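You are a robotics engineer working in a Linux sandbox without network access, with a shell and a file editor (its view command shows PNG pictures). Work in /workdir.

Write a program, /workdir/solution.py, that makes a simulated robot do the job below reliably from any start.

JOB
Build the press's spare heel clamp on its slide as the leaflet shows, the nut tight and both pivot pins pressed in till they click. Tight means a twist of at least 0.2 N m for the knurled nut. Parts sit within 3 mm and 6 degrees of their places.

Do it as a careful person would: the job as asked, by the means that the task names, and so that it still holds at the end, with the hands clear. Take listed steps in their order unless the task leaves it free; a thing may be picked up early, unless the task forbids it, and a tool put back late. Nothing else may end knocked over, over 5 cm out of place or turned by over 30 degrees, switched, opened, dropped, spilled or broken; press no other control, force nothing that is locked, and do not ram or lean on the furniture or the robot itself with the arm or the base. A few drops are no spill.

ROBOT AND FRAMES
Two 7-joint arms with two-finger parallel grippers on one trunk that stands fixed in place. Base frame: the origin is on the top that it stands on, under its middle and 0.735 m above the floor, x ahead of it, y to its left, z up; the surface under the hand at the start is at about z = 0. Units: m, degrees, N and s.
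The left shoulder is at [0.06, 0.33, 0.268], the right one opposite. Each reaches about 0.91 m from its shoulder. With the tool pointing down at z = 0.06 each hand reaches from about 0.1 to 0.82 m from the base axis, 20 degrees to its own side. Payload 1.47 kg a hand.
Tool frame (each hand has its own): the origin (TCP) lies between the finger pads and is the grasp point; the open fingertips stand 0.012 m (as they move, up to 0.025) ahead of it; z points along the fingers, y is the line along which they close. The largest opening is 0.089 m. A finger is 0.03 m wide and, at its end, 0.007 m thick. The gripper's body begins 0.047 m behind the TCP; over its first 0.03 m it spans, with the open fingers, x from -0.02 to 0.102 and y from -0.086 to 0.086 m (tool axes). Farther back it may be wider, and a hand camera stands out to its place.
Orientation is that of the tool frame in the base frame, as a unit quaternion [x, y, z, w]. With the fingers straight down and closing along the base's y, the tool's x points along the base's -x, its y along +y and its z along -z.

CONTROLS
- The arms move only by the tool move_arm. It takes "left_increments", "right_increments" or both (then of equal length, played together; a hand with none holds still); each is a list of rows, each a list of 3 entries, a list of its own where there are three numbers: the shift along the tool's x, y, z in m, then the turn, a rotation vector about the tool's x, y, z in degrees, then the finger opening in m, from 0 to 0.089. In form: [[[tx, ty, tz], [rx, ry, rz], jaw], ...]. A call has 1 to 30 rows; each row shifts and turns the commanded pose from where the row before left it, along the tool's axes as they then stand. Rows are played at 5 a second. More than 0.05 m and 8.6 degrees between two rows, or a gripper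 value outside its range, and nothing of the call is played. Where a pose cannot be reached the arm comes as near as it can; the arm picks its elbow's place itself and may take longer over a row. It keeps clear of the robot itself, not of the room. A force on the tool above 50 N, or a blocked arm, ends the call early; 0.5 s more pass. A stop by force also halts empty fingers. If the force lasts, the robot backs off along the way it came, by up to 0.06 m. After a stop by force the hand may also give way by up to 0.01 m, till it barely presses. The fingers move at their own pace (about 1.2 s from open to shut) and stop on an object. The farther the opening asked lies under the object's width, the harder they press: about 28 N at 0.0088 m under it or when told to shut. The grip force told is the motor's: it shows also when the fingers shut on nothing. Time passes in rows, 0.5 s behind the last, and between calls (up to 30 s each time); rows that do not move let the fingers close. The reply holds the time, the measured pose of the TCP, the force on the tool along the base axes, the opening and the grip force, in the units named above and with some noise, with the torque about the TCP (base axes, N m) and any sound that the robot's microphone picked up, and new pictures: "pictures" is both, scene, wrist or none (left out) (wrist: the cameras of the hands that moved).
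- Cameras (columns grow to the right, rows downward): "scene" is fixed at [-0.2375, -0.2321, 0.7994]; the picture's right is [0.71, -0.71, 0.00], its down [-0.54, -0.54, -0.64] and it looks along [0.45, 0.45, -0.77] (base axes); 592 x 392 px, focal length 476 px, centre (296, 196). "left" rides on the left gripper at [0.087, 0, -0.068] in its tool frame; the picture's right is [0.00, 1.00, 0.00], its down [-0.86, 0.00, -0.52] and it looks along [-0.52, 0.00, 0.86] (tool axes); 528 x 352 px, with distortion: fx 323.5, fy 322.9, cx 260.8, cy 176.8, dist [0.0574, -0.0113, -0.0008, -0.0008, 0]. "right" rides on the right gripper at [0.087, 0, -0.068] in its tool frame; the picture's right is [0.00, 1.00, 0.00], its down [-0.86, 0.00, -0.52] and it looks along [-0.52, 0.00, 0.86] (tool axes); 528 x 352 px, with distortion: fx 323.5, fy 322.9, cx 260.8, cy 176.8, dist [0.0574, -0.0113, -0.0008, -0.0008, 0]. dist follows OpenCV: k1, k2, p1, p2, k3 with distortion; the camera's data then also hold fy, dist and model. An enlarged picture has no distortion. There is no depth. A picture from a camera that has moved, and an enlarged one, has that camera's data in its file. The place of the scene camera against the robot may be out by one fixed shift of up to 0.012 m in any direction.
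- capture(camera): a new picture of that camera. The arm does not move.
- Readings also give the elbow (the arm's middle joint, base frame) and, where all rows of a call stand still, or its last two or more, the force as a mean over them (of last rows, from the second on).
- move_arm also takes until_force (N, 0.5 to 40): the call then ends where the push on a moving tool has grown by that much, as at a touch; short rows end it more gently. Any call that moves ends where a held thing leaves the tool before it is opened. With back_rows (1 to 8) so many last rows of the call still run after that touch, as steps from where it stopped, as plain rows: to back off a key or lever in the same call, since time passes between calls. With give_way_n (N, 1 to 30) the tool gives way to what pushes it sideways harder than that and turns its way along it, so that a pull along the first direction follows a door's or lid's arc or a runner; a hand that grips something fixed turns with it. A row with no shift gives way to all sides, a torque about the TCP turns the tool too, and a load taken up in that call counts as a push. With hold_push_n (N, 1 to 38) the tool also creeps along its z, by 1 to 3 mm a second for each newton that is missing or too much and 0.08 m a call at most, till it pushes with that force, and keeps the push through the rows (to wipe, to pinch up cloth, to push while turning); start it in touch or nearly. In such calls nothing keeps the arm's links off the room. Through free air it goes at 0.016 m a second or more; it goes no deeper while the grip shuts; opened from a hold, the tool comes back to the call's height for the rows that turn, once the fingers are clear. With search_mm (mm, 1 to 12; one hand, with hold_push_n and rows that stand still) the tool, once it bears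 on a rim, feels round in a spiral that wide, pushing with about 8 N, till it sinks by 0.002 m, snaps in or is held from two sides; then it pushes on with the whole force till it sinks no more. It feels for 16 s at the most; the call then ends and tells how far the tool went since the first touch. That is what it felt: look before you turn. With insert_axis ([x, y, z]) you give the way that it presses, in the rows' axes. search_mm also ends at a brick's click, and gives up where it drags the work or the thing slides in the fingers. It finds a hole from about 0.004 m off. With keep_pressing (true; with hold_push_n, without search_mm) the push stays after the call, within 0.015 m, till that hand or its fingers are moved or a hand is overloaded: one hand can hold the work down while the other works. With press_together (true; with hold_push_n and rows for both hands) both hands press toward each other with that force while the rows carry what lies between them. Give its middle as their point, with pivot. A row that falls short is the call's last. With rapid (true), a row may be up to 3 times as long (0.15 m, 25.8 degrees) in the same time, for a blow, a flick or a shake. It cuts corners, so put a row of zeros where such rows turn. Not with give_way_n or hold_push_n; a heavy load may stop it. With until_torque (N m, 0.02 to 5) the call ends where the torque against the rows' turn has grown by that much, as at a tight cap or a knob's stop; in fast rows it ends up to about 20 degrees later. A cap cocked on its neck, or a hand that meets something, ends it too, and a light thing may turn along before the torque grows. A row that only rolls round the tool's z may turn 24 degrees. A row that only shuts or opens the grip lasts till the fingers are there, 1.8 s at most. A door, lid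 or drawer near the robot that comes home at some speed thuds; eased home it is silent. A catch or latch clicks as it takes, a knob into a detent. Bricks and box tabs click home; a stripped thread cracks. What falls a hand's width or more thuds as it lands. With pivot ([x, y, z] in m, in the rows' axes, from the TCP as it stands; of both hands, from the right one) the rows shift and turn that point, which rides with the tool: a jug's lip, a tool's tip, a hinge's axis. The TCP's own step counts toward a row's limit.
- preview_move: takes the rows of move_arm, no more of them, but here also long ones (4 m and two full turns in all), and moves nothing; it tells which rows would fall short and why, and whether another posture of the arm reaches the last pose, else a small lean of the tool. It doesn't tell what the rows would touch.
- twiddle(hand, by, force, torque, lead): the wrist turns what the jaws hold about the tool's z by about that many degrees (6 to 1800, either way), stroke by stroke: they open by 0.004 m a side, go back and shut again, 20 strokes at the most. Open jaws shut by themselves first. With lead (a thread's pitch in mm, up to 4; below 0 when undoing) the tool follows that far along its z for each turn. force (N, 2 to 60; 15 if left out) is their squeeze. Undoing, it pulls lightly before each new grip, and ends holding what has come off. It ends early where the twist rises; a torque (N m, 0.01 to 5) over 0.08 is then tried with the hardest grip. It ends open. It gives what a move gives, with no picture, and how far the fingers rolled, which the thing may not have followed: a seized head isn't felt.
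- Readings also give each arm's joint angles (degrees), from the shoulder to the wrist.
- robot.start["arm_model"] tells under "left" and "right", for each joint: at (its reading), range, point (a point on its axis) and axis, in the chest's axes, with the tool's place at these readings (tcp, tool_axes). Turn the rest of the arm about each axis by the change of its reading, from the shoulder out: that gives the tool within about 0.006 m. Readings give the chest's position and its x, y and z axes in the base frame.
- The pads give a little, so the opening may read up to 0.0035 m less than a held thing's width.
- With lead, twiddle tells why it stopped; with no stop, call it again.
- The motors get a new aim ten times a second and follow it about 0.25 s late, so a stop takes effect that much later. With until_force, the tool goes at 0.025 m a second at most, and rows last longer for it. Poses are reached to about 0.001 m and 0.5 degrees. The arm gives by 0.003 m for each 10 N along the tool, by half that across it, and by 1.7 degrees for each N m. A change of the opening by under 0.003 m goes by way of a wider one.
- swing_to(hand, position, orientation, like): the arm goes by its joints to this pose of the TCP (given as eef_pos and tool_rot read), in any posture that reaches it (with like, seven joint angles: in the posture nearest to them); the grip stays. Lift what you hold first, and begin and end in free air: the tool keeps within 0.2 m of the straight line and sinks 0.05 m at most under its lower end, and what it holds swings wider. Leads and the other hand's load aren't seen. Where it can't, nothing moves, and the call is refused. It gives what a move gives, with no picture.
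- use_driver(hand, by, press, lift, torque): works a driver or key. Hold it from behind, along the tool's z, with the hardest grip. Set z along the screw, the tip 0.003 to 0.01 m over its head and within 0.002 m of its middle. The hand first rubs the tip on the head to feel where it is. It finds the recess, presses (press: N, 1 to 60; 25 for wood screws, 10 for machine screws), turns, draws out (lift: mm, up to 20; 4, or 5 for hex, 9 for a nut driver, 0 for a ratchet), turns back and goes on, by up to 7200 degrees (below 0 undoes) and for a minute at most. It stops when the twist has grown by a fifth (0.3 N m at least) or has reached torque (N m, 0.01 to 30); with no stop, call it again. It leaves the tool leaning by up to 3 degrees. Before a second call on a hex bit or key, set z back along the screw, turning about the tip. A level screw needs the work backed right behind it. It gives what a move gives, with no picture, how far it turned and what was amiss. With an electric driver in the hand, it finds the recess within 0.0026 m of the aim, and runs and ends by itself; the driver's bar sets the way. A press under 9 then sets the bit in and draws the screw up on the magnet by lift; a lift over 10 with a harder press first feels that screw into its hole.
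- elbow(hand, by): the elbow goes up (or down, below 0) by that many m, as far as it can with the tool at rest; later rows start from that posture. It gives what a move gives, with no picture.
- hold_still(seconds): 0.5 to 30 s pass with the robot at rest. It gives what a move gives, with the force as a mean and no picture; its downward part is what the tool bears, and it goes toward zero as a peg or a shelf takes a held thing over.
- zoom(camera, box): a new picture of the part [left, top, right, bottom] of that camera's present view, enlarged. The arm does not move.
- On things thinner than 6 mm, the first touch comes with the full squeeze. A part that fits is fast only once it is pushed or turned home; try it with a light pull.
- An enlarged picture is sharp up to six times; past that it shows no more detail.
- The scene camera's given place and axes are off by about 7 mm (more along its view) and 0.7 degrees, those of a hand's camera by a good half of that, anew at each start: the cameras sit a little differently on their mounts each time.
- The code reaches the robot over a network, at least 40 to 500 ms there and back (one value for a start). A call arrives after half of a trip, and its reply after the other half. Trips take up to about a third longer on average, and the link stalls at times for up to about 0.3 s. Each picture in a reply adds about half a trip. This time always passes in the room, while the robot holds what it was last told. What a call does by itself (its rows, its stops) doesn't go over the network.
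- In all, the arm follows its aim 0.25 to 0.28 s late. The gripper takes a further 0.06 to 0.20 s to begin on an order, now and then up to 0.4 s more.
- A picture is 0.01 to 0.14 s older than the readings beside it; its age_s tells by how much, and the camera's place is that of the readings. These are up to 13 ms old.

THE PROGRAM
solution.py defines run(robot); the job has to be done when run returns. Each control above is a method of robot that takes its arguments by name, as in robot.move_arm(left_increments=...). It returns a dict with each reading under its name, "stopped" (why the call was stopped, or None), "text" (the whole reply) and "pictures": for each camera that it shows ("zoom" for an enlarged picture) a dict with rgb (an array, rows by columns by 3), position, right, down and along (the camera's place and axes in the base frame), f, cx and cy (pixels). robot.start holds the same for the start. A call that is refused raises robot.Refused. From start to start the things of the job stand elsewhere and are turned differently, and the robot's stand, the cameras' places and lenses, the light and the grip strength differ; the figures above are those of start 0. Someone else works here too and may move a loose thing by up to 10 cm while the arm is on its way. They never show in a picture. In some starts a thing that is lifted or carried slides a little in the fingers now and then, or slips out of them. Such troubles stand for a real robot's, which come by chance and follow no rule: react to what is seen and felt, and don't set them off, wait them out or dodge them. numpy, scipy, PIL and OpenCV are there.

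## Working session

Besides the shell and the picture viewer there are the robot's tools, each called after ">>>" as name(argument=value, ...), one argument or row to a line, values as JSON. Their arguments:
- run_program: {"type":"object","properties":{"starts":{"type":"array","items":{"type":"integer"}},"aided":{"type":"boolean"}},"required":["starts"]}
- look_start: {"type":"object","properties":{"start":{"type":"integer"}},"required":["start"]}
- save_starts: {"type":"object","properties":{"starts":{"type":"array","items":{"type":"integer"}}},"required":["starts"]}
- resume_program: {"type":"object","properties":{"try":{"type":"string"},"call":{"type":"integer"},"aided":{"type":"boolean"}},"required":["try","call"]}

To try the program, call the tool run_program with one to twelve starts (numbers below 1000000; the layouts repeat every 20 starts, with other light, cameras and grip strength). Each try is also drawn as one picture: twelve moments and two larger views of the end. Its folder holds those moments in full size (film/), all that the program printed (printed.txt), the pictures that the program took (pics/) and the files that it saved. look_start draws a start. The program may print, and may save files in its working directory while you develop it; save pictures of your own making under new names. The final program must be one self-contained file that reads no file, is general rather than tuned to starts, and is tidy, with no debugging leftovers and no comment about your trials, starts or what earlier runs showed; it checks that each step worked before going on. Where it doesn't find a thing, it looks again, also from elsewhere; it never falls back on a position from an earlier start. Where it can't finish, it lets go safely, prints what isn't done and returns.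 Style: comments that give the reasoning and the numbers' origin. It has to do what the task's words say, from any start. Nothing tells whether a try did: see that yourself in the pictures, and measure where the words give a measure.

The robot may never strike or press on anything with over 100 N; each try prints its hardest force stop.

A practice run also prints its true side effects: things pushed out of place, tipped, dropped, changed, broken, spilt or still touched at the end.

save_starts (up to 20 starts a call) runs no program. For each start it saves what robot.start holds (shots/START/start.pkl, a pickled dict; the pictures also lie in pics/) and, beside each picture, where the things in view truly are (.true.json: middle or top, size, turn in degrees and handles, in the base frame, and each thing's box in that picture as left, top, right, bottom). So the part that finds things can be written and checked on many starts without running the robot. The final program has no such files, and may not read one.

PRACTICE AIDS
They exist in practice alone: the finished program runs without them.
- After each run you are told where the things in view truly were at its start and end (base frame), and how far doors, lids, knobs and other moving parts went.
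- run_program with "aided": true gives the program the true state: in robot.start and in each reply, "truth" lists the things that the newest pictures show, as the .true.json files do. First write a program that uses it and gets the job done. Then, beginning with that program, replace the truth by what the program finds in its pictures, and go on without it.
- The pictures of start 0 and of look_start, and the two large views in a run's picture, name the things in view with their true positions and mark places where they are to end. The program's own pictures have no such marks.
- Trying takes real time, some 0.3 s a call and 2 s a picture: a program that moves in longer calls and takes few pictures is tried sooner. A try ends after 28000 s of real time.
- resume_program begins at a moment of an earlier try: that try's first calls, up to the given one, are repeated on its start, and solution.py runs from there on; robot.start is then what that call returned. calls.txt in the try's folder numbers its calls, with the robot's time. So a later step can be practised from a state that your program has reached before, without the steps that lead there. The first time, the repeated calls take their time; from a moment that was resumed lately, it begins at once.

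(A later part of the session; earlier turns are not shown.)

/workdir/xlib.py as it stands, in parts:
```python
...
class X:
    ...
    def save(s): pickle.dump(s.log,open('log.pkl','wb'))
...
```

>>> run_program(
  starts=[200,201,202,203,204,205,206,207,208,209,210,211],
)

```text
start 200: the program ran to its end; ended at 733 s after 332 calls; force stops 0; side effects: none; picture: runs/046_start200/film.png
truly, at the start (base frame, m): height ring middle [0.233, -0.069, 0.006], turned 167.0 degrees; last pin middle [0.102, -0.1, 0.038], turned -165.0 degrees; heel band middle [0.219, 0.454, 0.018], turned -105.0 degrees; clamp arm middle [0.28, 0.231, 0.014], turned -98.0 degrees; clamp arm middle [0.273, 0.337, 0.014], turned -88.0 degrees; tie bar middle [0.315, -0.106, 0.005], turned -86.0 degrees; knurled nut middle [0.265, -0.142, 0.009], turned -143.0 degrees; pivot pin middle [0.089, -0.049, 0.024], turned -165.0 degrees; pivot pin middle [0.116, -0.15, 0.024], turned -165.0 degrees; heel clamp leaflet middle [0.537, 0.016, 0.133], turned -105.0 degrees; cedar heel block middle [0.292, -0.256, 0.025], turned 4.0 degrees
truly, at the end (base frame, m): height ring middle [0.22, 0.084, 0.024], turned 163.0 degrees; last pin middle [0.22, 0.084, 0.04], turned -168.0 degrees; heel band middle [0.243, 0.085, 0.036], turned -90.0 degrees; clamp arm middle [0.258, 0.147, 0.032], turned -91.0 degrees; clamp arm middle [0.258, 0.022, 0.032], turned -90.0 degrees; tie bar middle [0.327, 0.084, 0.035], turned -90.0 degrees; knurled nut middle [0.291, 0.085, 0.037], turned 155.0 degrees; pivot pin middle [0.24, 0.017, 0.026], turned -179.0 degrees; pivot pin middle [0.24, 0.153, 0.026], turned 85.0 degrees; shoe tree leaflet middle [0.519, -0.47,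 0.133], turned -90.0 degrees; cedar toe block middle [0.298, -0.549, 0.026], turned -168.0 degrees; cedar side wing middle [0.194, -0.572, 0.024], turned -43.0 degrees; brass tube middle [0.214, -0.39, 0.018], turned 180.0 degrees; tube rest middle [0.195, -0.39, 0.009], turned -90.0 degrees; brass tube middle [0.174, -0.39, 0.018], turned 180.0 degrees; cedar heel block middle [0.292, -0.256, 0.025], turned 4.0 degrees
The heel clamp is built.

start 201: the program ran to its end; ended at 782 s after 369 calls; force stops 0; side effects: none; picture: runs/046_start201/film.png
truly, at the start (base frame, m): height ring middle [0.227, -0.015, 0.006], turned 175.0 degrees; last pin middle [0.118, -0.077, 0.038], turned -150.0 degrees; clamp arm middle [0.229, 0.302, 0.014], turned -95.0 degrees; clamp arm middle [0.31, 0.382, 0.014], turned -93.0 degrees; tie bar middle [0.32, -0.074, 0.005], turned -74.0 degrees; knurled nut middle [0.214, -0.077, 0.009], turned 157.0 degrees; pivot pin middle [0.092, -0.032, 0.024], turned -150.0 degrees; pivot pin middle [0.144, -0.123, 0.024], turned -150.0 degrees; heel clamp leaflet middle [0.502, 0.032, 0.133], turned -91.0 degrees; cedar heel block middle [0.292, -0.206, 0.025], turned 4.0 degrees; pin block middle [0.118, -0.077, 0.014], turned -60.0 degrees
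truly, at the end (base frame, m): height ring middle [0.22, 0.135, 0.024], turned 178.0 degrees; last pin middle [0.22, 0.135, 0.04], turned -161.0 degrees; heel band middle [0.243, 0.135, 0.036], turned -90.0 degrees; clamp arm middle [0.258, 0.198, 0.032], turned -89.0 degrees; clamp arm middle [0.258, 0.073, 0.032], turned -90.0 degrees; tie bar middle [0.328, 0.136, 0.035], turned -89.0 degrees; knurled nut middle [0.291, 0.135, 0.037], turned -179.0 degrees; pivot pin middle [0.24, 0.203, 0.026], turned 166.0 degrees; pivot pin middle [0.24, 0.067, 0.026], turned -130.0 degrees; shoe tree leaflet middle [0.519, -0.42, 0.133], turned -90.0 degrees; heel clamp leaflet middle [0.502, 0.032, 0.133], turned -91.0 degrees; cedar toe block middle [0.299, -0.499, 0.026], turned -168.0 degrees; cedar side wing middle [0.194, -0.521, 0.024], turned -43.0 degrees; brass tube middle [0.214, -0.34, 0.018], turned 180.0 degrees; tube rest middle [0.195, -0.34, 0.009], turned -90.0 degrees; brass tube middle [0.174, -0.34, 0.018], turned 180.0 degrees
tie bar: there is no free way to its seat
The heel clamp is built.

start 202: the program ran to its end; ended at 592 s after 312 calls; force stops 0; side effects: none; picture: runs/046_start202/film.png
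truly, at the start (base frame, m): height ring middle [0.234, -0.01, 0.006], turned -161.0 degrees; last pin middle [0.138, -0.091, 0.038], turned 161.0 degrees; heel band middle [0.215, 0.52, 0.018], turned -102.0 degrees; clamp arm middle [0.261, 0.326, 0.014], turned -91.0 degrees; clamp arm middle [0.314, 0.397, 0.014], turned -85.0 degrees; tie bar middle [0.385, -0.007, 0.005], turned -93.0 degrees; knurled nut middle [0.325, -0.041, 0.009], turned 144.0 degrees; pivot pin middle [0.155, -0.042, 0.024], turned 161.0 degrees; pivot pin middle [0.12, -0.14, 0.024], turned 161.0 degrees; heel clamp leaflet middle [0.545, 0.192, 0.133], turned -88.0 degrees; cedar heel block middle [0.292, -0.206, 0.025], turned 4.0 degrees
truly, at the end (base frame, m): height ring middle [0.22, 0.135, 0.024], turned -164.0 degrees; last pin middle [0.22, 0.135, 0.04], turned 139.0 degrees; heel band middle [0.244, 0.135, 0.036], turned -90.0 degrees; clamp arm middle [0.259, 0.197, 0.032], turned -91.0 degrees; clamp arm middle [0.259, 0.072, 0.032], turned -90.0 degrees; tie bar middle [0.328, 0.134, 0.035], turned -90.0 degrees; knurled nut middle [0.291, 0.135, 0.037], turned 172.0 degrees; pivot pin middle [0.24, 0.203, 0.026], turned 154.0 degrees; pivot pin middle [0.24, 0.067, 0.026], turned 160.0 degrees; heel clamp leaflet middle [0.545, 0.192, 0.133], turned -88.0 degrees; shoe tree leaflet middle [0.519, -0.42, 0.133], turned -90.0 degrees; cedar toe block middle [0.298, -0.499, 0.026], turned -168.0 degrees; cedar side wing middle [0.194, -0.522, 0.024], turned -43.0 degrees; brass tube middle [0.214, -0.34, 0.018], turned 180.0 degrees; tube rest middle [0.195, -0.34, 0.009], turned -90.0 degrees; brass tube middle [0.174, -0.34, 0.018], turned 180.0 degrees
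The heel clamp is built.

start 203: the program ran to its end; ended at 788 s after 325 calls; force stops 0; side effects: none; picture: runs/046_start203/film.png
truly, at the start (base frame, m): height ring middle [0.23, -0.014, 0.006], turned -144.0 degrees; last pin middle [0.128, 0.004, 0.038], turned -155.0 degrees; heel band middle [0.321, 0.497, 0.018], turned -71.0 degrees; clamp arm middle [0.244, 0.323, 0.014], turned -92.0 degrees; clamp arm middle [0.272, 0.392, 0.014], turned -92.0 degrees; tie bar middle [0.356, -0.074, 0.005], turned -94.0 degrees; knurled nut middle [0.285, -0.112, 0.009], turned 166.0 degrees; pivot pin middle [0.106, 0.051, 0.024], turned -155.0 degrees; pivot pin middle [0.15, -0.043, 0.024], turned -155.0 degrees; heel clamp leaflet middle [0.514, 0.16, 0.133], turned -89.0 degrees; pin block middle [0.128, 0.004, 0.014], turned -65.0 degrees; cedar heel block middle [0.292, -0.206, 0.025], turned 4.0 degrees
truly, at the end (base frame, m): height ring middle [0.22, 0.134, 0.024], turned -137.0 degrees; last pin middle [0.22, 0.135, 0.04], turned -164.0 degrees; heel band middle [0.244, 0.135, 0.036], turned -91.0 degrees; clamp arm middle [0.258, 0.198, 0.032], turned -90.0 degrees; clamp arm middle [0.259, 0.072, 0.032], turned -90.0 degrees; tie bar middle [0.327, 0.136, 0.035], turned -90.0 degrees; knurled nut middle [0.291, 0.135, 0.037], turned -163.0 degrees; pivot pin middle [0.24, 0.203, 0.026], turned 96.0 degrees; pivot pin middle [0.24, 0.067, 0.026], turned -152.0 degrees; heel clamp leaflet middle [0.514, 0.16, 0.133], turned -89.0 degrees; shoe tree leaflet middle [0.519, -0.42, 0.133], turned -90.0 degrees; cedar toe block middle [0.298, -0.499, 0.026], turned -168.0 degrees; cedar side wing middle [0.194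, -0.522, 0.024], turned -43.0 degrees; brass tube middle [0.214, -0.34, 0.018], turned 180.0 degrees; tube rest middle [0.195, -0.34, 0.009], turned -90.0 degrees; brass tube middle [0.174, -0.34, 0.018], turned 180.0 degrees
The heel clamp is built.

start 204: the program ran to its end; ended at 632 s after 329 calls; force stops 0; side effects: none; picture: runs/046_start204/film.png
truly, at the start (base frame, m): height ring middle [0.374, -0.276, 0.006], turned -153.0 degrees; last pin middle [0.28, -0.356, 0.038], turned -135.0 degrees; heel band middle [0.157, 0.157, 0.018], turned -21.0 degrees; clamp arm middle [0.242, 0.018, 0.014], turned -53.0 degrees; clamp arm middle [0.104, -0.104, 0.014], turned -42.0 degrees; tie bar middle [0.501, -0.137, 0.005], turned -22.0 degrees; knurled nut middle [0.456, -0.343, 0.009], turned -121.0 degrees; pivot pin middle [0.243, -0.32, 0.024], turned -135.0 degrees; pivot pin middle [0.317, -0.393, 0.024], turned -135.0 degrees; heel clamp leaflet middle [0.582, 0.012, 0.133], turned -49.0 degrees; cedar heel block middle [0.564, -0.363, 0.025], turned 49.0 degrees; brass tube middle [0.576, -0.541, 0.018], turned -135.0 degrees; brass tube middle [0.604, -0.513, 0.018], turned -135.0 degrees; pin block middle [0.28, -0.356, 0.014], turned -45.0 degrees; tube rest middle [0.591, -0.527, 0.009], turned -45.0 degrees
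truly, at the end (base frame, m): height ring middle [0.272, -0.173, 0.024], turned -123.0 degrees; last pin middle [0.272, -0.173, 0.04], turned -135.0 degrees; heel band middle [0.289, -0.157, 0.036], turned -45.0 degrees; clamp arm middle [0.256, -0.102, 0.032], turned -46.0 degrees; clamp arm middle [0.344, -0.19, 0.032], turned -45.0 degrees; tie bar middle [0.35, -0.097, 0.035], turned -45.0 degrees; knurled nut middle [0.322, -0.123, 0.037], turned -99.0 degrees; pivot pin middle [0.238, -0.111, 0.026], turned -87.0 degrees; pivot pin middle [0.335, -0.207, 0.026], turned -138.0 degrees; heel clamp leaflet middle [0.582, 0.012, 0.133], turned -49.0 degrees
The heel clamp is built.

start 205: the program ran to its end; ended at 717 s after 372 calls; force stops 0; side effects: none; picture: runs/046_start205/film.png
truly, at the start (base frame, m): height ring middle [0.242, -0.045, 0.006], turned -159.0 degrees; last pin middle [0.122, -0.061, 0.038], turned 175.0 degrees; heel band middle [0.268, 0.478, 0.018], turned -100.0 degrees; clamp arm middle [0.324, 0.311, 0.014], turned -92.0 degrees; clamp arm middle [0.223, 0.382, 0.014], turned -85.0 degrees; tie bar middle [0.392, 0.039, 0.005], turned -89.0 degrees; knurled nut middle [0.305, -0.119, 0.009], turned 147.0 degrees; pivot pin middle [0.127, -0.009, 0.024], turned 175.0 degrees; pivot pin middle [0.117, -0.113, 0.024], turned 175.0 degrees; heel clamp leaflet middle [0.559, 0.065, 0.133], turned -98.0 degrees; cedar heel block middle [0.292, -0.206, 0.025], turned 4.0 degrees; pin block middle [0.122, -0.061, 0.014], turned -95.0 degrees
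truly, at the end (base frame, m): height ring middle [0.219, 0.135, 0.024], turned -153.0 degrees; last pin middle [0.22, 0.135, 0.04], turned -180.0 degrees; heel band middle [0.242, 0.135, 0.036], turned -90.0 degrees; clamp arm middle [0.258, 0.198, 0.032], turned -90.0 degrees; clamp arm middle [0.258, 0.073, 0.032], turned -90.0 degrees; tie bar middle [0.328, 0.135, 0.035], turned -90.0 degrees; knurled nut middle [0.291, 0.135, 0.037], turned 178.0 degrees; pivot pin middle [0.24, 0.203, 0.026], turned 105.0 degrees; pivot pin middle [0.24, 0.067, 0.026], turned -175.0 degrees; shoe tree leaflet middle [0.519, -0.42, 0.133], turned -90.0 degrees; heel clamp leaflet middle [0.559, 0.065, 0.133], turned -98.0 degrees; cedar toe block middle [0.298, -0.499, 0.026], turned -168.0 degrees; cedar side wing middle [0.194, -0.522, 0.024], turned -43.0 degrees; brass tube middle [0.214, -0.34, 0.018], turned 180.0 degrees; tube rest middle [0.195, -0.34, 0.009], turned -90.0 degrees; brass tube middle [0.174, -0.34, 0.018], turned 180.0 degrees
The heel clamp is built.

start 206: the program ran to its end; ended at 651 s after 307 calls; force stops 0; side effects: none; picture: runs/046_start206/film.png
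truly, at the start (base frame, m): height ring middle [0.243, -0.513, 0.006], turned 176.0 degrees; last pin middle [0.09, -0.537, 0.038], turned 161.0 degrees; heel band middle [0.159, 0.009, 0.018], turned -114.0 degrees; clamp arm middle [0.152, -0.194, 0.014], turned -85.0 degrees; clamp arm middle [0.177, -0.1, 0.014], turned -89.0 degrees; tie bar middle [0.344, -0.572, 0.005], turned -73.0 degrees; knurled nut middle [0.186, -0.556, 0.009], turned -170.0 degrees; pivot pin middle [0.107, -0.488, 0.024], turned 161.0 degrees; pivot pin middle [0.073, -0.587, 0.024], turned 161.0 degrees; brass tube middle [0.174, -0.84, 0.018], turned 180.0 degrees; brass tube middle [0.214, -0.84, 0.018], turned 180.0 degrees; tube rest middle [0.195, -0.84, 0.009], turned -90.0 degrees; pin block middle [0.09, -0.537, 0.014], turned -109.0 degrees; cedar heel block middle [0.292, -0.706, 0.025], turned 4.0 degrees; heel clamp leaflet middle [0.539, -0.356, 0.133], turned -98.0 degrees
truly, at the end (base frame, m): height ring middle [0.22, -0.365, 0.024], turned -151.0 degrees; last pin middle [0.22, -0.365, 0.04], turned -150.0 degrees; heel band middle [0.243, -0.365, 0.036], turned -90.0 degrees; clamp arm middle [0.259, -0.302, 0.032], turned -89.0 degrees; clamp arm middle [0.258, -0.427, 0.032], turned -90.0 degrees; tie bar middle [0.327, -0.364, 0.035], turned -91.0 degrees; knurled nut middle [0.291, -0.365, 0.037], turned -129.0 degrees; pivot pin middle [0.24, -0.297, 0.027], turned -71.0 degrees; pivot pin middle [0.24, -0.433, 0.026], turned -152.0 degrees; pin block middle [0.09, -0.537, 0.014], turned -109.0 degrees; brass tube middle [0.174, -0.84, 0.018], turned 180.0 degrees; tube rest middle [0.195, -0.84, 0.009], turned -90.0 degrees; brass tube middle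 [0.214, -0.84, 0.018], turned 180.0 degrees; cedar heel block middle [0.292, -0.706, 0.025], turned 4.0 degrees
The heel clamp is built.

start 207: the program ran to its end; ended at 745 s after 358 calls; force stops 0; side effects: none; picture: runs/046_start207/film.png
truly, at the start (base frame, m): height ring middle [0.495, 0.437, 0.006], turned -67.0 degrees; last pin middle [0.59, 0.325, 0.038], turned -79.0 degrees; heel band middle [0.19, -0.029, 0.018], turned 56.0 degrees; clamp arm middle [0.263, 0.174, 0.014], turned 53.0 degrees; clamp arm middle [0.178, 0.131, 0.014], turned 34.0 degrees; tie bar middle [0.371, 0.494, 0.005], turned 21.0 degrees; knurled nut middle [0.422, 0.43, 0.009], turned -33.0 degrees; pivot pin middle [0.539, 0.315, 0.024], turned -79.0 degrees; pivot pin middle [0.641, 0.335, 0.024], turned -79.0 degrees; heel clamp leaflet middle [0.215, 0.59, 0.133], turned 47.0 degrees; cedar heel block middle [0.575, 0.564, 0.025], turned 139.0 degrees; pin block middle [0.59, 0.325, 0.014], turned 11.0 degrees; brass tube middle [0.725, 0.604, 0.018], turned -45.0 degrees
truly, at the end (base frame, m): height ring middle [0.386, 0.273, 0.024], turned -69.0 degrees; last pin middle [0.386, 0.273, 0.04], turned -85.0 degrees; heel band middle [0.37, 0.288, 0.036], turned 45.0 degrees; clamp arm middle [0.314, 0.255, 0.032], turned 45.0 degrees; clamp arm middle [0.402, 0.345, 0.032], turned 44.0 degrees; tie bar middle [0.31, 0.349, 0.035], turned 46.0 degrees; knurled nut middle [0.335, 0.323, 0.037], turned -126.0 degrees; pivot pin middle [0.323, 0.238, 0.026], turned -71.0 degrees; pivot pin middle [0.419, 0.335, 0.026], turned -35.0 degrees; heel clamp leaflet middle [0.215, 0.59, 0.133], turned 47.0 degrees; shoe care box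 middle [0.282, -0.517, 0.015], turned 135.0 degrees; blue polish tin middle [0.579, -0.616, 0.015], turned 132.0 degrees; shoe tree leaflet middle [0.566, 0.876, 0.133], turned 45.0 degrees; black polish tin middle [0.512, -0.697, 0.015], turned 122.0 degrees
The heel clamp is built.

start 208: the program ran to its end; ended at 816 s after 352 calls; force stops 0; side effects: none; picture: runs/046_start208/film.png
truly, at the start (base frame, m): height ring middle [0.279, -0.502, 0.006], turned 178.0 degrees; last pin middle [0.134, -0.566, 0.038], turned -160.0 degrees; heel band middle [0.17, -0.015, 0.018], turned -97.0 degrees; clamp arm middle [0.291, -0.218, 0.014], turned -104.0 degrees; clamp arm middle [0.173, -0.112, 0.014], turned -81.0 degrees; tie bar middle [0.368, -0.537, 0.005], turned -105.0 degrees; knurled nut middle [0.294, -0.603, 0.009], turned -159.0 degrees; pivot pin middle [0.117, -0.517, 0.024], turned -160.0 degrees; pivot pin middle [0.152, -0.615, 0.024], turned -160.0 degrees; brass tube middle [0.174, -0.84, 0.018], turned 180.0 degrees; brass tube middle [0.214, -0.84, 0.018], turned 180.0 degrees; pin block middle [0.134, -0.566, 0.014], turned -70.0 degrees; tube rest middle [0.195, -0.84, 0.009], turned -90.0 degrees; cedar heel block middle [0.292, -0.706, 0.025], turned 4.0 degrees; heel clamp leaflet middle [0.529, -0.313, 0.133], turned -87.0 degrees; cedar side wing middle [0.194, -1.021, 0.024], turned -43.0 degrees
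truly, at the end (base frame, m): height ring middle [0.22, -0.365, 0.024], turned -118.0 degrees; last pin middle [0.22, -0.365, 0.04], turned -110.0 degrees; heel band middle [0.243, -0.365, 0.036], turned -90.0 degrees; clamp arm middle [0.259, -0.303, 0.032], turned -90.0 degrees; clamp arm middle [0.259, -0.428, 0.032], turned -91.0 degrees; tie bar middle [0.329, -0.366, 0.035], turned -90.0 degrees; knurled nut middle [0.291, -0.365, 0.037], turned -156.0 degrees; pivot pin middle [0.24, -0.297, 0.026], turned -41.0 degrees; pivot pin middle [0.24, -0.433, 0.026], turned -160.0 degrees; brass tube middle [0.174, -0.84, 0.018], turned 180.0 degrees; pin block middle [0.134, -0.566, 0.014], turned -70.0 degrees; tube rest middle [0.195, -0.84, 0.009], turned -90.0 degrees; brass tube middle [0.214, -0.84, 0.018], turned 180.0 degrees; cedar heel block middle [0.292, -0.706, 0.025], turned 4.0 degrees
The heel clamp is built.

start 209: the program ran to its end; ended at 726 s after 365 calls; force stops 0; side effects: none; picture: runs/046_start209/film.png
truly, at the start (base frame, m): height ring middle [0.275, -0.062, 0.006], turned 180.0 degrees; last pin middle [0.108, -0.104, 0.038], turned -156.0 degrees; heel band middle [0.297, 0.437, 0.018], turned -96.0 degrees; clamp arm middle [0.124, 0.223, 0.014], turned -75.0 degrees; clamp arm middle [0.315, 0.331, 0.014], turned -77.0 degrees; tie bar middle [0.38, -0.065, 0.005], turned -99.0 degrees; knurled nut middle [0.277, -0.125, 0.009], turned 162.0 degrees; pivot pin middle [0.087, -0.057, 0.024], turned -156.0 degrees; pivot pin middle [0.129, -0.152, 0.024], turned -156.0 degrees; heel clamp leaflet middle [0.56, -0.006, 0.133], turned -79.0 degrees
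truly, at the end (base frame, m): height ring middle [0.221, 0.085, 0.024], turned 180.0 degrees; last pin middle [0.22, 0.085, 0.04], turned -151.0 degrees; heel band middle [0.242, 0.084, 0.036], turned -90.0 degrees; clamp arm middle [0.259, 0.147, 0.032], turned -89.0 degrees; clamp arm middle [0.259, 0.023, 0.032], turned -89.0 degrees; tie bar middle [0.328, 0.086, 0.035], turned -90.0 degrees; knurled nut middle [0.291, 0.085, 0.037], turned 128.0 degrees; pivot pin middle [0.24, 0.153, 0.026], turned 170.0 degrees; pivot pin middle [0.24, 0.017, 0.026], turned -146.0 degrees; shoe tree leaflet middle [0.519, -0.47, 0.133], turned -90.0 degrees; cedar toe block middle [0.298, -0.549, 0.026], turned -168.0 degrees; cedar side wing middle [0.194, -0.572, 0.024], turned -43.0 degrees; brass tube middle [0.214, -0.39, 0.018], turned 180.0 degrees; tube rest middle [0.195, -0.39, 0.009], turned -90.0 degrees; brass tube middle [0.174, -0.39, 0.018], turned 180.0 degrees; cedar heel block middle [0.292, -0.256, 0.025], turned 4.0 degrees
knurled nut: the fingers did not shut on it
red arm: it lay awkwardly and had to be moved first
The heel clamp is built.

start 210: the program ran to its end; ended at 786 s after 356 calls; force stops 0; side effects: none; picture: runs/046_start210/film.png
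truly, at the start (base frame, m): height ring middle [0.247, -0.011, 0.006], turned 161.0 degrees; last pin middle [0.128, -0.008, 0.038], turned -157.0 degrees; heel band middle [0.337, 0.518, 0.018], turned -80.0 degrees; clamp arm middle [0.281, 0.309, 0.014], turned -103.0 degrees; clamp arm middle [0.302, 0.398, 0.014], turned -85.0 degrees; tie bar middle [0.319, -0.068, 0.005], turned -85.0 degrees; knurled nut middle [0.268, -0.074, 0.009], turned -163.0 degrees; pivot pin middle [0.107, 0.04, 0.024], turned -157.0 degrees; pivot pin middle [0.148, -0.055, 0.024], turned -157.0 degrees; heel clamp leaflet middle [0.563, 0.095, 0.133], turned -72.0 degrees; cedar heel block middle [0.292, -0.206, 0.025], turned 4.0 degrees
truly, at the end (base frame, m): height ring middle [0.22, 0.134, 0.024], turned 167.0 degrees; last pin middle [0.22, 0.135, 0.04], turned -153.0 degrees; heel band middle [0.244, 0.134, 0.036], turned -90.0 degrees; clamp arm middle [0.258, 0.197, 0.032], turned -90.0 degrees; clamp arm middle [0.259, 0.073, 0.032], turned -90.0 degrees; tie bar middle [0.328, 0.135, 0.035], turned -90.0 degrees; knurled nut middle [0.291, 0.135, 0.037], turned -95.0 degrees; pivot pin middle [0.24, 0.067, 0.026], turned 108.0 degrees; pivot pin middle [0.24, 0.203, 0.026], turned -157.0 degrees; shoe tree leaflet middle [0.519, -0.42, 0.133], turned -90.0 degrees; heel clamp leaflet middle [0.563, 0.095, 0.133], turned -72.0 degrees; cedar toe block middle [0.299, -0.499, 0.026], turned -168.0 degrees; cedar side wing middle [0.194, -0.521, 0.024], turned -43.0 degrees; brass tube middle [0.214, -0.34, 0.018], turned 180.0 degrees; tube rest middle [0.195, -0.34, 0.009], turned -90.0 degrees; brass tube middle [0.174, -0.34, 0.018], turned 180.0 degrees
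knurled nut: it slipped out of the fingers
knurled nut: the fingers did not shut on it
The heel clamp is built.

start 211: the program ran to its end; ended at 872 s after 368 calls; force stops 1, the hardest at 50 N; side effects: none; picture: runs/046_start211/film.png
truly, at the start (base frame, m): height ring middle [0.212, -0.537, 0.006], turned 163.0 degrees; last pin middle [0.125, -0.495, 0.038], turned -158.0 degrees; heel band middle [0.14, -0.038, 0.018], turned -84.0 degrees; clamp arm middle [0.155, -0.218, 0.014], turned -79.0 degrees; clamp arm middle [0.308, -0.144, 0.014], turned -88.0 degrees; tie bar middle [0.361, -0.574, 0.005], turned -114.0 degrees; knurled nut middle [0.267, -0.572, 0.009], turned 162.0 degrees; pivot pin middle [0.106, -0.447, 0.024], turned -158.0 degrees; pivot pin middle [0.145, -0.543, 0.024], turned -158.0 degrees; heel clamp leaflet middle [0.552, -0.257, 0.133], turned -76.0 degrees; brass tube middle [0.174, -0.84, 0.018], turned 180.0 degrees; brass tube middle [0.214, -0.84, 0.018], turned 180.0 degrees; tube rest middle [0.195, -0.84, 0.009], turned -90.0 degrees; cedar heel block middle [0.292, -0.706, 0.025], turned 4.0 degrees; pin block middle [0.125, -0.495, 0.014], turned -68.0 degrees; cedar side wing middle [0.194, -1.022, 0.024], turned -43.0 degrees
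truly, at the end (base frame, m): height ring middle [0.22, -0.365, 0.024], turned 168.0 degrees; last pin middle [0.22, -0.365, 0.04], turned -118.0 degrees; heel band middle [0.242, -0.366, 0.036], turned -89.0 degrees; clamp arm middle [0.258, -0.302, 0.032], turned -90.0 degrees; clamp arm middle [0.258, -0.428, 0.032], turned -90.0 degrees; tie bar middle [0.327, -0.364, 0.035], turned -90.0 degrees; knurled nut middle [0.291, -0.365, 0.037], turned -50.0 degrees; pivot pin middle [0.24, -0.297, 0.026], turned -25.0 degrees; pivot pin middle [0.24, -0.433, 0.026], turned -157.0 degrees; brass tube middle [0.174, -0.84, 0.018], turned 180.0 degrees; tube rest middle [0.195, -0.84, 0.009], turned -90.0 degrees; brass tube middle [0.214, -0.84, 0.018], turned 180.0 degrees; pin block middle [0.125, -0.495, 0.014], turned -68.0 degrees; cedar heel block middle [0.292, -0.706, 0.025], turned 4.0 degrees
knurled nut: it slipped out of the fingers
knurled nut: the right hand did not get to its goal stopped in row 5 (right hand): the force on the tool passed its limit at 50 N (the readings are from after the stop); the commanded pose is now the measured one
The heel clamp is built.
```

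```bash
cd /workdir; ls runs/046_start211 runs/046_start211/pics | head -120; grep -n -i -E "stop|snap|click|thud" runs/046_start211/calls.txt | cut -c1-260 | head -40; echo; grep -n -i -E "snap|click|thud" runs/046_start206/calls.txt | cut -c1-260 | head
```

```text
runs/046_start211:
calls.txt
film
film.png
pics
printed.txt
solution.py

runs/046_start211/pics:
000_left.json
000_left.png
000_right.json
000_right.png
000_scene.json
000_scene.png
009_zoom.json
009_zoom.png
015_zoom.json
015_zoom.png
021_zoom.json
021_zoom.png
027_zoom.json
027_zoom.png
031_zoom.json
031_zoom.png
034_zoom.json
034_zoom.png
038_zoom.json
038_zoom.png
041_zoom.json
041_zoom.png
047_zoom.json
047_zoom.png
056_zoom.json
056_zoom.png
064_zoom.json
064_zoom.png
068_zoom.json
068_zoom.png
078_zoom.json
078_zoom.png
085_zoom.json
085_zoom.png
090_zoom.json
090_zoom.png
099_zoom.json
099_zoom.png
107_zoom.json
107_zoom.png
112_zoom.json
112_zoom.png
113_zoom.json
113_zoom.png
119_zoom.json
119_zoom.png
131_zoom.json
131_zoom.png
135_zoom.json
135_zoom.png
138_zoom.json
138_zoom.png
144_zoom.json
144_zoom.png
153_zoom.json
153_zoom.png
161_zoom.json
161_zoom.png
232_zoom.json
232_zoom.png
236_zoom.json
236_zoom.png
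243_zoom.json
243_zoom.png
245_zoom.json
245_zoom.png
249_zoom.json
249_zoom.png
256_zoom.json
256_zoom.png
260_zoom.json
260_zoom.png
261_zoom.json
261_zoom.png
266_zoom.json
266_zoom.png
274_zoom.json
274_zoom.png
280_zoom.json
280_zoom.png
284_zoom.json
284_zoom.png
285_zoom.json
285_zoom.png
301_zoom.json
301_zoom.png
302_zoom.json
302_zoom.png
305_zoom.json
305_zoom.png
306_zoom.json
306_zoom.png
310_zoom.json
310_zoom.png
318_zoom.json
318_zoom.png
325_zoom.json
325_zoom.png
335_zoom.json
335_zoom.png
339_zoom.json
339_zoom.png
340_zoom.json
340_zoom.png
346_zoom.json
346_zoom.png
353_zoom.json
353_zoom.png
361_zoom.json
361_zoom.png
372_zoom.json
```

View /workdir/runs/046_start211/film.png

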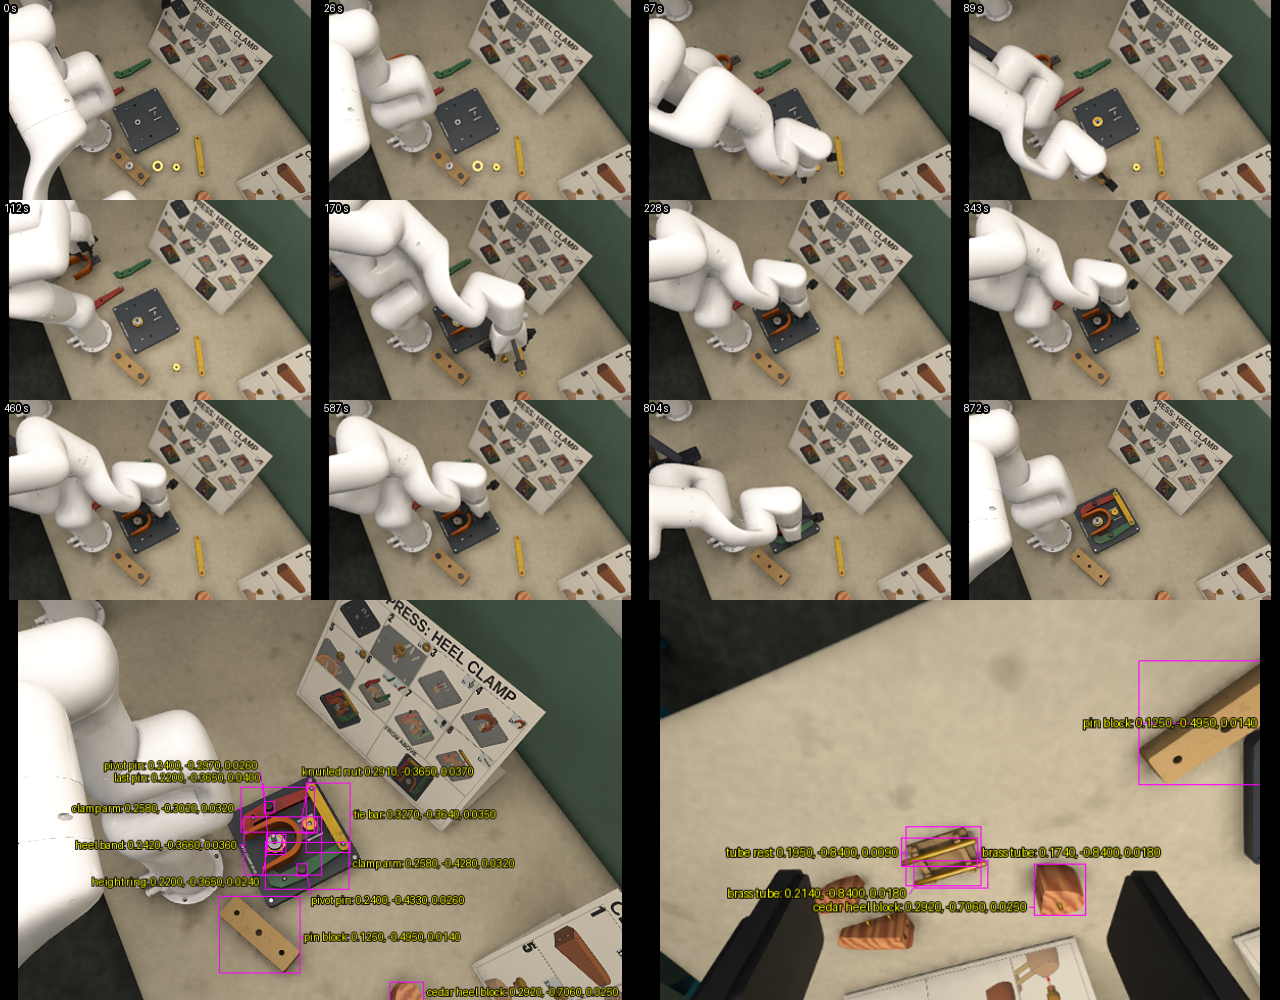

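```bash
cd /workdir && sed -n 118,240p runs/046_start211/calls.txt | cut -c1-170
```

```text
118 185.3 s move_arm
119 185.4 s zoom
120 186.9 s move_arm
121 189.3 s move_arm
122 190.6 s move_arm
123 191.8 s move_arm
124 192.1 s preview_move
125 198.8 s move_arm
126 201.0 s move_arm
127 201.1 s zoom
128 202.5 s move_arm
129 204.0 s move_arm
130 208.4 s move_arm
131 209.5 s move_arm
132 210.9 s move_arm
133 212.4 s move_arm
134 212.5 s zoom
135 213.1 s preview_move
136 213.2 s preview_move
137 214.8 s move_arm
138 218.3 s move_arm
139 228.4 s move_arm
140 238.5 s move_arm
141 248.2 s move_arm
142 257.9 s move_arm
143 267.7 s move_arm
144 277.2 s move_arm
145 286.8 s move_arm
146 296.6 s move_arm
147 306.1 s move_arm
148 315.3 s move_arm
149 325.1 s move_arm
150 334.6 s move_arm
151 343.4 s move_arm
152 353.4 s move_arm
153 362.9 s move_arm
154 372.6 s move_arm
155 373.9 s move_arm
156 377.5 s move_arm
157 378.5 s move_arm
158 380.8 s move_arm
159 403.9 s twiddle
160 405.5 s move_arm
161 405.6 s preview_move
162 405.8 s preview_move
163 408.4 s move_arm
164 411.8 s move_arm
165 421.6 s move_arm
166 431.2 s move_arm
167 440.2 s move_arm
168 450.1 s move_arm
169 459.9 s move_arm
170 469.8 s move_arm
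171 479.0 s move_arm
172 488.6 s move_arm
173 498.1 s move_arm
174 507.2 s move_arm
175 517.0 s move_arm
176 527.2 s move_arm
177 536.6 s move_arm
178 545.9 s move_arm
179 555.3 s move_arm
180 565.1 s move_arm
181 566.4 s move_arm
182 570.8 s move_arm
183 571.8 s move_arm
184 574.1 s move_arm
185 587.0 s twiddle
186 588.4 s move_arm
187 589.3 s move_arm
188 590.9 s move_arm
189 592.4 s move_arm
190 592.5 s zoom
191 593.1 s preview_move
192 593.2 s preview_move
193 595.3 s move_arm
194 595.4 s zoom
195 597.0 s move_arm
196 599.4 s move_arm
197 600.8 s move_arm
198 602.1 s move_arm
199 602.2 s preview_move
200 605.9 s move_arm
201 606.0 s zoom
202 607.4 s move_arm
203 607.5 s zoom
204 609.3 s move_arm
205 610.7 s preview_move
206 613.5 s move_arm
207 613.6 s zoom
208 615.0 s move_arm
209 618.0 s move_arm
210 619.6 s move_arm
211 621.2 s move_arm
212 622.7 s move_arm
213 622.8 s zoom
214 623.3 s preview_move
215 627.9 s move_arm
216 629.8 s move_arm
217 629.9 s zoom
218 630.6 s zoom
219 632.5 s elbow
220 632.8 s preview_move
221 632.9 s preview_move
222 638.4 s move_arm
223 638.5 s zoom
224 639.9 s move_arm
225 642.3 s move_arm
226 643.7 s move_arm
227 645.0 s move_arm
228 645.2 s preview_move
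229 650.6 s move_arm
230 650.8 s zoom
231 652.1 s move_arm
232 655.1 s move_arm
233 656.4 s move_arm
234 658.0 s move_arm
235 659.4 s move_arm
236 659.7 s zoom
237 660.3 s preview_move
238 664.6 s move_arm
239 666.2 s move_arm
240 666.5 s zoom
```

```bash
cd /workdir && cp solution.py final_046.py && cat > solution.py <<'EOF'
def run(robot):
    import numpy as np
    from PIL import Image
    print(robot.start["text"][:1500])
    r = robot.capture(camera="right")
    Image.fromarray(r["pictures"]["right"]["rgb"]).save("probe.png")
EOF
```

```text
(no output)
```

>>> resume_program(
  try="046_start211",
  call=158,
)

```text
start 211: the program ran to its end; ended at 381 s after 1 calls; force stops 0; side effects: none; picture: runs/047_start211/film.png
truly, at the start (base frame, m): height ring middle [0.212, -0.537, 0.006], turned 163.0 degrees; last pin middle [0.125, -0.495, 0.038], turned -158.0 degrees; heel band middle [0.14, -0.038, 0.018], turned -84.0 degrees; clamp arm middle [0.155, -0.218, 0.014], turned -79.0 degrees; clamp arm middle [0.308, -0.144, 0.014], turned -88.0 degrees; tie bar middle [0.361, -0.574, 0.005], turned -114.0 degrees; knurled nut middle [0.267, -0.572, 0.009], turned 162.0 degrees; pivot pin middle [0.106, -0.447, 0.024], turned -158.0 degrees; pivot pin middle [0.145, -0.543, 0.024], turned -158.0 degrees; heel clamp leaflet middle [0.552, -0.257, 0.133], turned -76.0 degrees; brass tube middle [0.174, -0.84, 0.018], turned 180.0 degrees; brass tube middle [0.214, -0.84, 0.018], turned 180.0 degrees; tube rest middle [0.195, -0.84, 0.009], turned -90.0 degrees; cedar heel block middle [0.292, -0.706, 0.025], turned 4.0 degrees; pin block middle [0.125, -0.495, 0.014], turned -68.0 degrees; cedar side wing middle [0.194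, -1.022, 0.024], turned -43.0 degrees
truly, at the end (base frame, m): height ring middle [0.22, -0.365, 0.024], turned 168.0 degrees; last pin middle [0.22, -0.365, 0.04], turned -118.0 degrees; heel band middle [0.242, -0.365, 0.036], turned -90.0 degrees; clamp arm middle [0.155, -0.218, 0.014], turned -79.0 degrees; clamp arm middle [0.308, -0.144, 0.014], turned -88.0 degrees; tie bar middle [0.361, -0.574, 0.005], turned -114.0 degrees; knurled nut middle [0.291, -0.365, 0.037], turned -21.0 degrees; pivot pin middle [0.106, -0.447, 0.024], turned -158.0 degrees; pivot pin middle [0.145, -0.543, 0.024], turned -158.0 degrees; pin block middle [0.125, -0.495, 0.014], turned -68.0 degrees; heel clamp leaflet middle [0.552, -0.257, 0.133], turned -76.0 degrees; cedar heel block middle [0.292, -0.706, 0.025], turned 4.0 degrees
t: 380.8
left_eef_pos: [0.4601, 0.4212, 0.3306]
left_tool_rot: [0.926, -0.377, -0.001, 0.001]
left_wrist_force: [0.0, 0.8, 0.1]
left_moment: [0.02, -0.02, 0.03]
left_width: 0.0888
left_finger_force: 0.0
left_joint angles: [4.3, -13.8, -15.0, 114.0, -3.6, 79.5, -53.9]
left_elbow: [0.0388, 0.348, 0.5669]
right_eef_pos: [0.2907, -0.3646, 0.0569]
right_tool_rot: [0.988, 0.156, -0.001, 0.001]
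right_wrist_force: [0.8, 0.5, 0.3]
right_moment: [-0.01, 0.01, 0.0]
right_width: 0.0349
right_finger_force: 0.1
right_joint angles: [-33.0, -31.4, 33.6, 174.5, 29.2, 36.1, -45.7]
right_elbow: [-0.0208, -0.2412, 0.5402]
right joints allow a turn about the tool's z of: [30.0, -190.0]
chest position: [-0.0, 0.0, 0.268]
chest axes: [[1.0, 0.0, 0.0], [0.0, 1.0, 0.0], [0.0, 0.0, 1.0]]
```

>>> resume_program(
  try="046_start211",
  call=159,
)

```text
start 211: the program ran to its end; ended at 404 s after 1 calls; force stops 0; side effects: wc band is still touched; picture: runs/048_start211/film.png
truly, at the start (base frame, m): height ring middle [0.212, -0.537, 0.006], turned 163.0 degrees; last pin middle [0.125, -0.495, 0.038], turned -158.0 degrees; heel band middle [0.14, -0.038, 0.018], turned -84.0 degrees; clamp arm middle [0.155, -0.218, 0.014], turned -79.0 degrees; clamp arm middle [0.308, -0.144, 0.014], turned -88.0 degrees; tie bar middle [0.361, -0.574, 0.005], turned -114.0 degrees; knurled nut middle [0.267, -0.572, 0.009], turned 162.0 degrees; pivot pin middle [0.106, -0.447, 0.024], turned -158.0 degrees; pivot pin middle [0.145, -0.543, 0.024], turned -158.0 degrees; heel clamp leaflet middle [0.552, -0.257, 0.133], turned -76.0 degrees; brass tube middle [0.174, -0.84, 0.018], turned 180.0 degrees; brass tube middle [0.214, -0.84, 0.018], turned 180.0 degrees; tube rest middle [0.195, -0.84, 0.009], turned -90.0 degrees; cedar heel block middle [0.292, -0.706, 0.025], turned 4.0 degrees; pin block middle [0.125, -0.495, 0.014], turned -68.0 degrees; cedar side wing middle [0.194, -1.022, 0.024], turned -43.0 degrees
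truly, at the end (base frame, m): height ring middle [0.22, -0.365, 0.024], turned 168.0 degrees; last pin middle [0.22, -0.365, 0.04], turned -118.0 degrees; heel band middle [0.242, -0.366, 0.036], turned -89.0 degrees; clamp arm middle [0.155, -0.218, 0.014], turned -79.0 degrees; clamp arm middle [0.308, -0.144, 0.014], turned -88.0 degrees; tie bar middle [0.361, -0.574, 0.005], turned -114.0 degrees; knurled nut middle [0.291, -0.365, 0.037], turned -21.0 degrees; pivot pin middle [0.106, -0.447, 0.024], turned -158.0 degrees; pivot pin middle [0.145, -0.543, 0.024], turned -158.0 degrees; pin block middle [0.125, -0.495, 0.014], turned -68.0 degrees; heel clamp leaflet middle [0.552, -0.257, 0.133], turned -76.0 degrees; cedar heel block middle [0.292, -0.706, 0.025], turned 4.0 degrees
t: 403.9
left_eef_pos: [0.4601, 0.4212, 0.3306]
left_tool_rot: [0.926, -0.377, -0.001, 0.0]
left_wrist_force: [0.0, 0.8, 0.1]
left_moment: [0.02, -0.02, 0.03]
left_width: 0.0888
left_finger_force: 0.0
left_joint angles: [4.3, -13.8, -15.0, 114.0, -3.6, 79.5, -53.9]
left_elbow: [0.0388, 0.348, 0.5669]
right_eef_pos: [0.2909, -0.3654, 0.066]
right_tool_rot: [0.846, 0.533, -0.001, -0.002]
right_wrist_force: [0.7, 0.6, 1.6]
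right_moment: [0.03, 0.06, 0.01]
right_width: 0.0888
right_finger_force: 0.9
right_joint angles: [-16.4, -30.9, 10.5, 174.9, 9.2, 36.0, -79.3]
right_elbow: [-0.0402, -0.2908, 0.5478]
chest position: [-0.0, 0.0, 0.268]
chest axes: [[1.0, 0.0, 0.0], [0.0, 1.0, 0.0], [0.0, 0.0, 1.0]]
stopped: the force on the tool changed by as much as was asked; the commanded pose is now the measured one
fingers rolled: 0.0
strokes: 0
```

>>> resume_program(
  try="046_start211",
  call=160,
)

```text
start 211: the program ran to its end; ended at 406 s after 1 calls; force stops 1, the hardest at 50 N; side effects: none; picture: runs/049_start211/film.png
truly, at the start (base frame, m): height ring middle [0.212, -0.537, 0.006], turned 163.0 degrees; last pin middle [0.125, -0.495, 0.038], turned -158.0 degrees; heel band middle [0.14, -0.038, 0.018], turned -84.0 degrees; clamp arm middle [0.155, -0.218, 0.014], turned -79.0 degrees; clamp arm middle [0.308, -0.144, 0.014], turned -88.0 degrees; tie bar middle [0.361, -0.574, 0.005], turned -114.0 degrees; knurled nut middle [0.267, -0.572, 0.009], turned 162.0 degrees; pivot pin middle [0.106, -0.447, 0.024], turned -158.0 degrees; pivot pin middle [0.145, -0.543, 0.024], turned -158.0 degrees; heel clamp leaflet middle [0.552, -0.257, 0.133], turned -76.0 degrees; brass tube middle [0.174, -0.84, 0.018], turned 180.0 degrees; brass tube middle [0.214, -0.84, 0.018], turned 180.0 degrees; tube rest middle [0.195, -0.84, 0.009], turned -90.0 degrees; cedar heel block middle [0.292, -0.706, 0.025], turned 4.0 degrees; pin block middle [0.125, -0.495, 0.014], turned -68.0 degrees; cedar side wing middle [0.194, -1.022, 0.024], turned -43.0 degrees
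truly, at the end (base frame, m): height ring middle [0.22, -0.365, 0.024], turned 168.0 degrees; last pin middle [0.22, -0.365, 0.04], turned -118.0 degrees; heel band middle [0.242, -0.366, 0.036], turned -89.0 degrees; clamp arm middle [0.155, -0.218, 0.014], turned -79.0 degrees; tie bar middle [0.361, -0.574, 0.005], turned -114.0 degrees; knurled nut middle [0.291, -0.365, 0.037], turned -21.0 degrees; pivot pin middle [0.106, -0.447, 0.024], turned -158.0 degrees; pivot pin middle [0.145, -0.543, 0.024], turned -158.0 degrees; pin block middle [0.125, -0.495, 0.014], turned -68.0 degrees; heel clamp leaflet middle [0.552, -0.257, 0.133], turned -76.0 degrees; cedar heel block middle [0.292, -0.706, 0.025], turned 4.0 degrees
t: 405.5
left_eef_pos: [0.4601, 0.4212, 0.3306]
left_tool_rot: [0.926, -0.377, -0.001, 0.0]
left_wrist_force: [0.0, 0.8, 0.1]
left_moment: [0.02, -0.02, 0.03]
left_width: 0.0888
left_finger_force: 0.0
left_joint angles: [4.3, -13.8, -15.0, 114.0, -3.6, 79.5, -53.9]
left_elbow: [0.0388, 0.348, 0.5669]
right_eef_pos: [0.2874, -0.3641, 0.0758]
right_tool_rot: [0.904, 0.425, -0.018, -0.026]
right_wrist_force: [0.4, 0.7, 0.4]
right_moment: [-0.02, -0.02, 0.0]
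right_width: 0.0509
right_finger_force: 0.1
right_joint angles: [-19.0, -31.3, 12.0, 172.1, 11.1, 42.6, -67.7]
right_elbow: [-0.0388, -0.2822, 0.5442]
right joints allow a turn about the tool's z of: [210.0, -160.0]
chest position: [-0.0, 0.0, 0.268]
chest axes: [[1.0, 0.0, 0.0], [0.0, 1.0, 0.0], [0.0, 0.0, 1.0]]
stops so far: 1, the hardest at 50 N
stopped in row 5 (right hand): the force on the tool passed its limit at 50 N (the readings are from after the stop); the commanded pose is now the measured one
```

```bash
cd /workdir && cat > solution.py <<'EOF'
def run(robot):
    import numpy as np
    from scipy.spatial.transform import Rotation as R
    print([k for k in robot.start if "allow" in k], [robot.start[k] for k in robot.start if "allow" in k])
    def show(r):
        M = R.from_quat(r["right_tool_rot"]).as_matrix()
        print(r["t"], r["right_eef_pos"], round(np.degrees(np.arctan2(M[1,0], M[0,0])),1), r["right_width"], r["stopped"], [l for l in r["text"].split("\n") if "allow" in l or "rolled" in l or "strokes" in l])
        return np.degrees(np.arctan2(M[1,0], M[0,0]))
    y0 = show(robot.start)
    for by in (8, 12, 18, 24, 30):
        print("by", by)
        r = robot.twiddle(hand="right", by=by, force=40, torque=0.23, lead=1.25)
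        y = show(r)
        if r["right_width"] > 0.045:
            break
        d = y - y0
        n = int(abs(d) / 5) + 1
        show(robot.move_arm(right_increments=[[[0,0,0],[0,0,d/n],0.0343]]*n))
EOF
```

```text
(no output)
```

>>> resume_program(
  try="046_start211",
  call=158,
)

```text
start 211: the program ran to its end; ended at 431 s after 10 calls; force stops 0; side effects: none; picture: runs/050_start211/film.png
truly, at the start (base frame, m): height ring middle [0.212, -0.537, 0.006], turned 163.0 degrees; last pin middle [0.125, -0.495, 0.038], turned -158.0 degrees; heel band middle [0.14, -0.038, 0.018], turned -84.0 degrees; clamp arm middle [0.155, -0.218, 0.014], turned -79.0 degrees; clamp arm middle [0.308, -0.144, 0.014], turned -88.0 degrees; tie bar middle [0.361, -0.574, 0.005], turned -114.0 degrees; knurled nut middle [0.267, -0.572, 0.009], turned 162.0 degrees; pivot pin middle [0.106, -0.447, 0.024], turned -158.0 degrees; pivot pin middle [0.145, -0.543, 0.024], turned -158.0 degrees; heel clamp leaflet middle [0.552, -0.257, 0.133], turned -76.0 degrees; brass tube middle [0.174, -0.84, 0.018], turned 180.0 degrees; brass tube middle [0.214, -0.84, 0.018], turned 180.0 degrees; tube rest middle [0.195, -0.84, 0.009], turned -90.0 degrees; cedar heel block middle [0.292, -0.706, 0.025], turned 4.0 degrees; pin block middle [0.125, -0.495, 0.014], turned -68.0 degrees; cedar side wing middle [0.194, -1.022, 0.024], turned -43.0 degrees
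truly, at the end (base frame, m): height ring middle [0.22, -0.365, 0.024], turned 168.0 degrees; last pin middle [0.22, -0.365, 0.04], turned -118.0 degrees; heel band middle [0.242, -0.365, 0.036], turned -90.0 degrees; clamp arm middle [0.155, -0.218, 0.014], turned -79.0 degrees; clamp arm middle [0.308, -0.144, 0.014], turned -88.0 degrees; tie bar middle [0.361, -0.574, 0.005], turned -114.0 degrees; knurled nut middle [0.291, -0.365, 0.037], turned -48.0 degrees; pivot pin middle [0.106, -0.447, 0.024], turned -158.0 degrees; pivot pin middle [0.145, -0.543, 0.024], turned -158.0 degrees; pin block middle [0.125, -0.495, 0.014], turned -68.0 degrees; heel clamp leaflet middle [0.552, -0.257, 0.133], turned -76.0 degrees; cedar heel block middle [0.292, -0.706, 0.025], turned 4.0 degrees
["right joints allow a turn about the tool's z of"] [[30.0, -190.0]]
380.8 [0.2907, -0.3646, 0.0569] 17.9 0.0349 None ["right joints allow a turn about the tool's z of: [30.0, -190.0]"]
by 8
386.0 [0.2909, -0.365, 0.057] 10.1 0.0412 None ['fingers rolled: 8.0', 'strokes: 1']
387.0 [0.2909, -0.3649, 0.056] 17.7 0.0343 None ["right joints allow a turn about the tool's z of: [50.0, -190.0]"]
by 12
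392.6 [0.2908, -0.3649, 0.0561] 5.6 0.0417 None ['fingers rolled: 12.0', 'strokes: 1']
393.9 [0.2902, -0.3648, 0.0566] 18.3 0.0339 None ["right joints allow a turn about the tool's z of: [70.0, -190.0]"]
by 18
399.4 [0.2902, -0.365, 0.0566] 0.1 0.0422 None ['fingers rolled: 18.0', 'strokes: 1']
400.9 [0.2903, -0.3659, 0.0568] 17.8 0.0341 None ["right joints allow a turn about the tool's z of: [90.0, -190.0]"]
by 24
414.9 [0.2905, -0.365, 0.0564] -0.3 0.042 the twist at the wrist rose to the torque asked for ['fingers rolled: 14.0', 'strokes: 2']
416.4 [0.2895, -0.3653, 0.0564] 18.1 0.034 None ["right joints allow a turn about the tool's z of: [90.0, -190.0]"]
by 30
429.7 [0.2905, -0.3652, 0.0562] -2.1 0.0422 the twist at the wrist rose to the torque asked for ['fingers rolled: 17.0', 'strokes: 2']
431.3 [0.2898, -0.3646, 0.056] 17.9 0.0338 None ["right joints allow a turn about the tool's z of: [100.0, -190.0]"]
```

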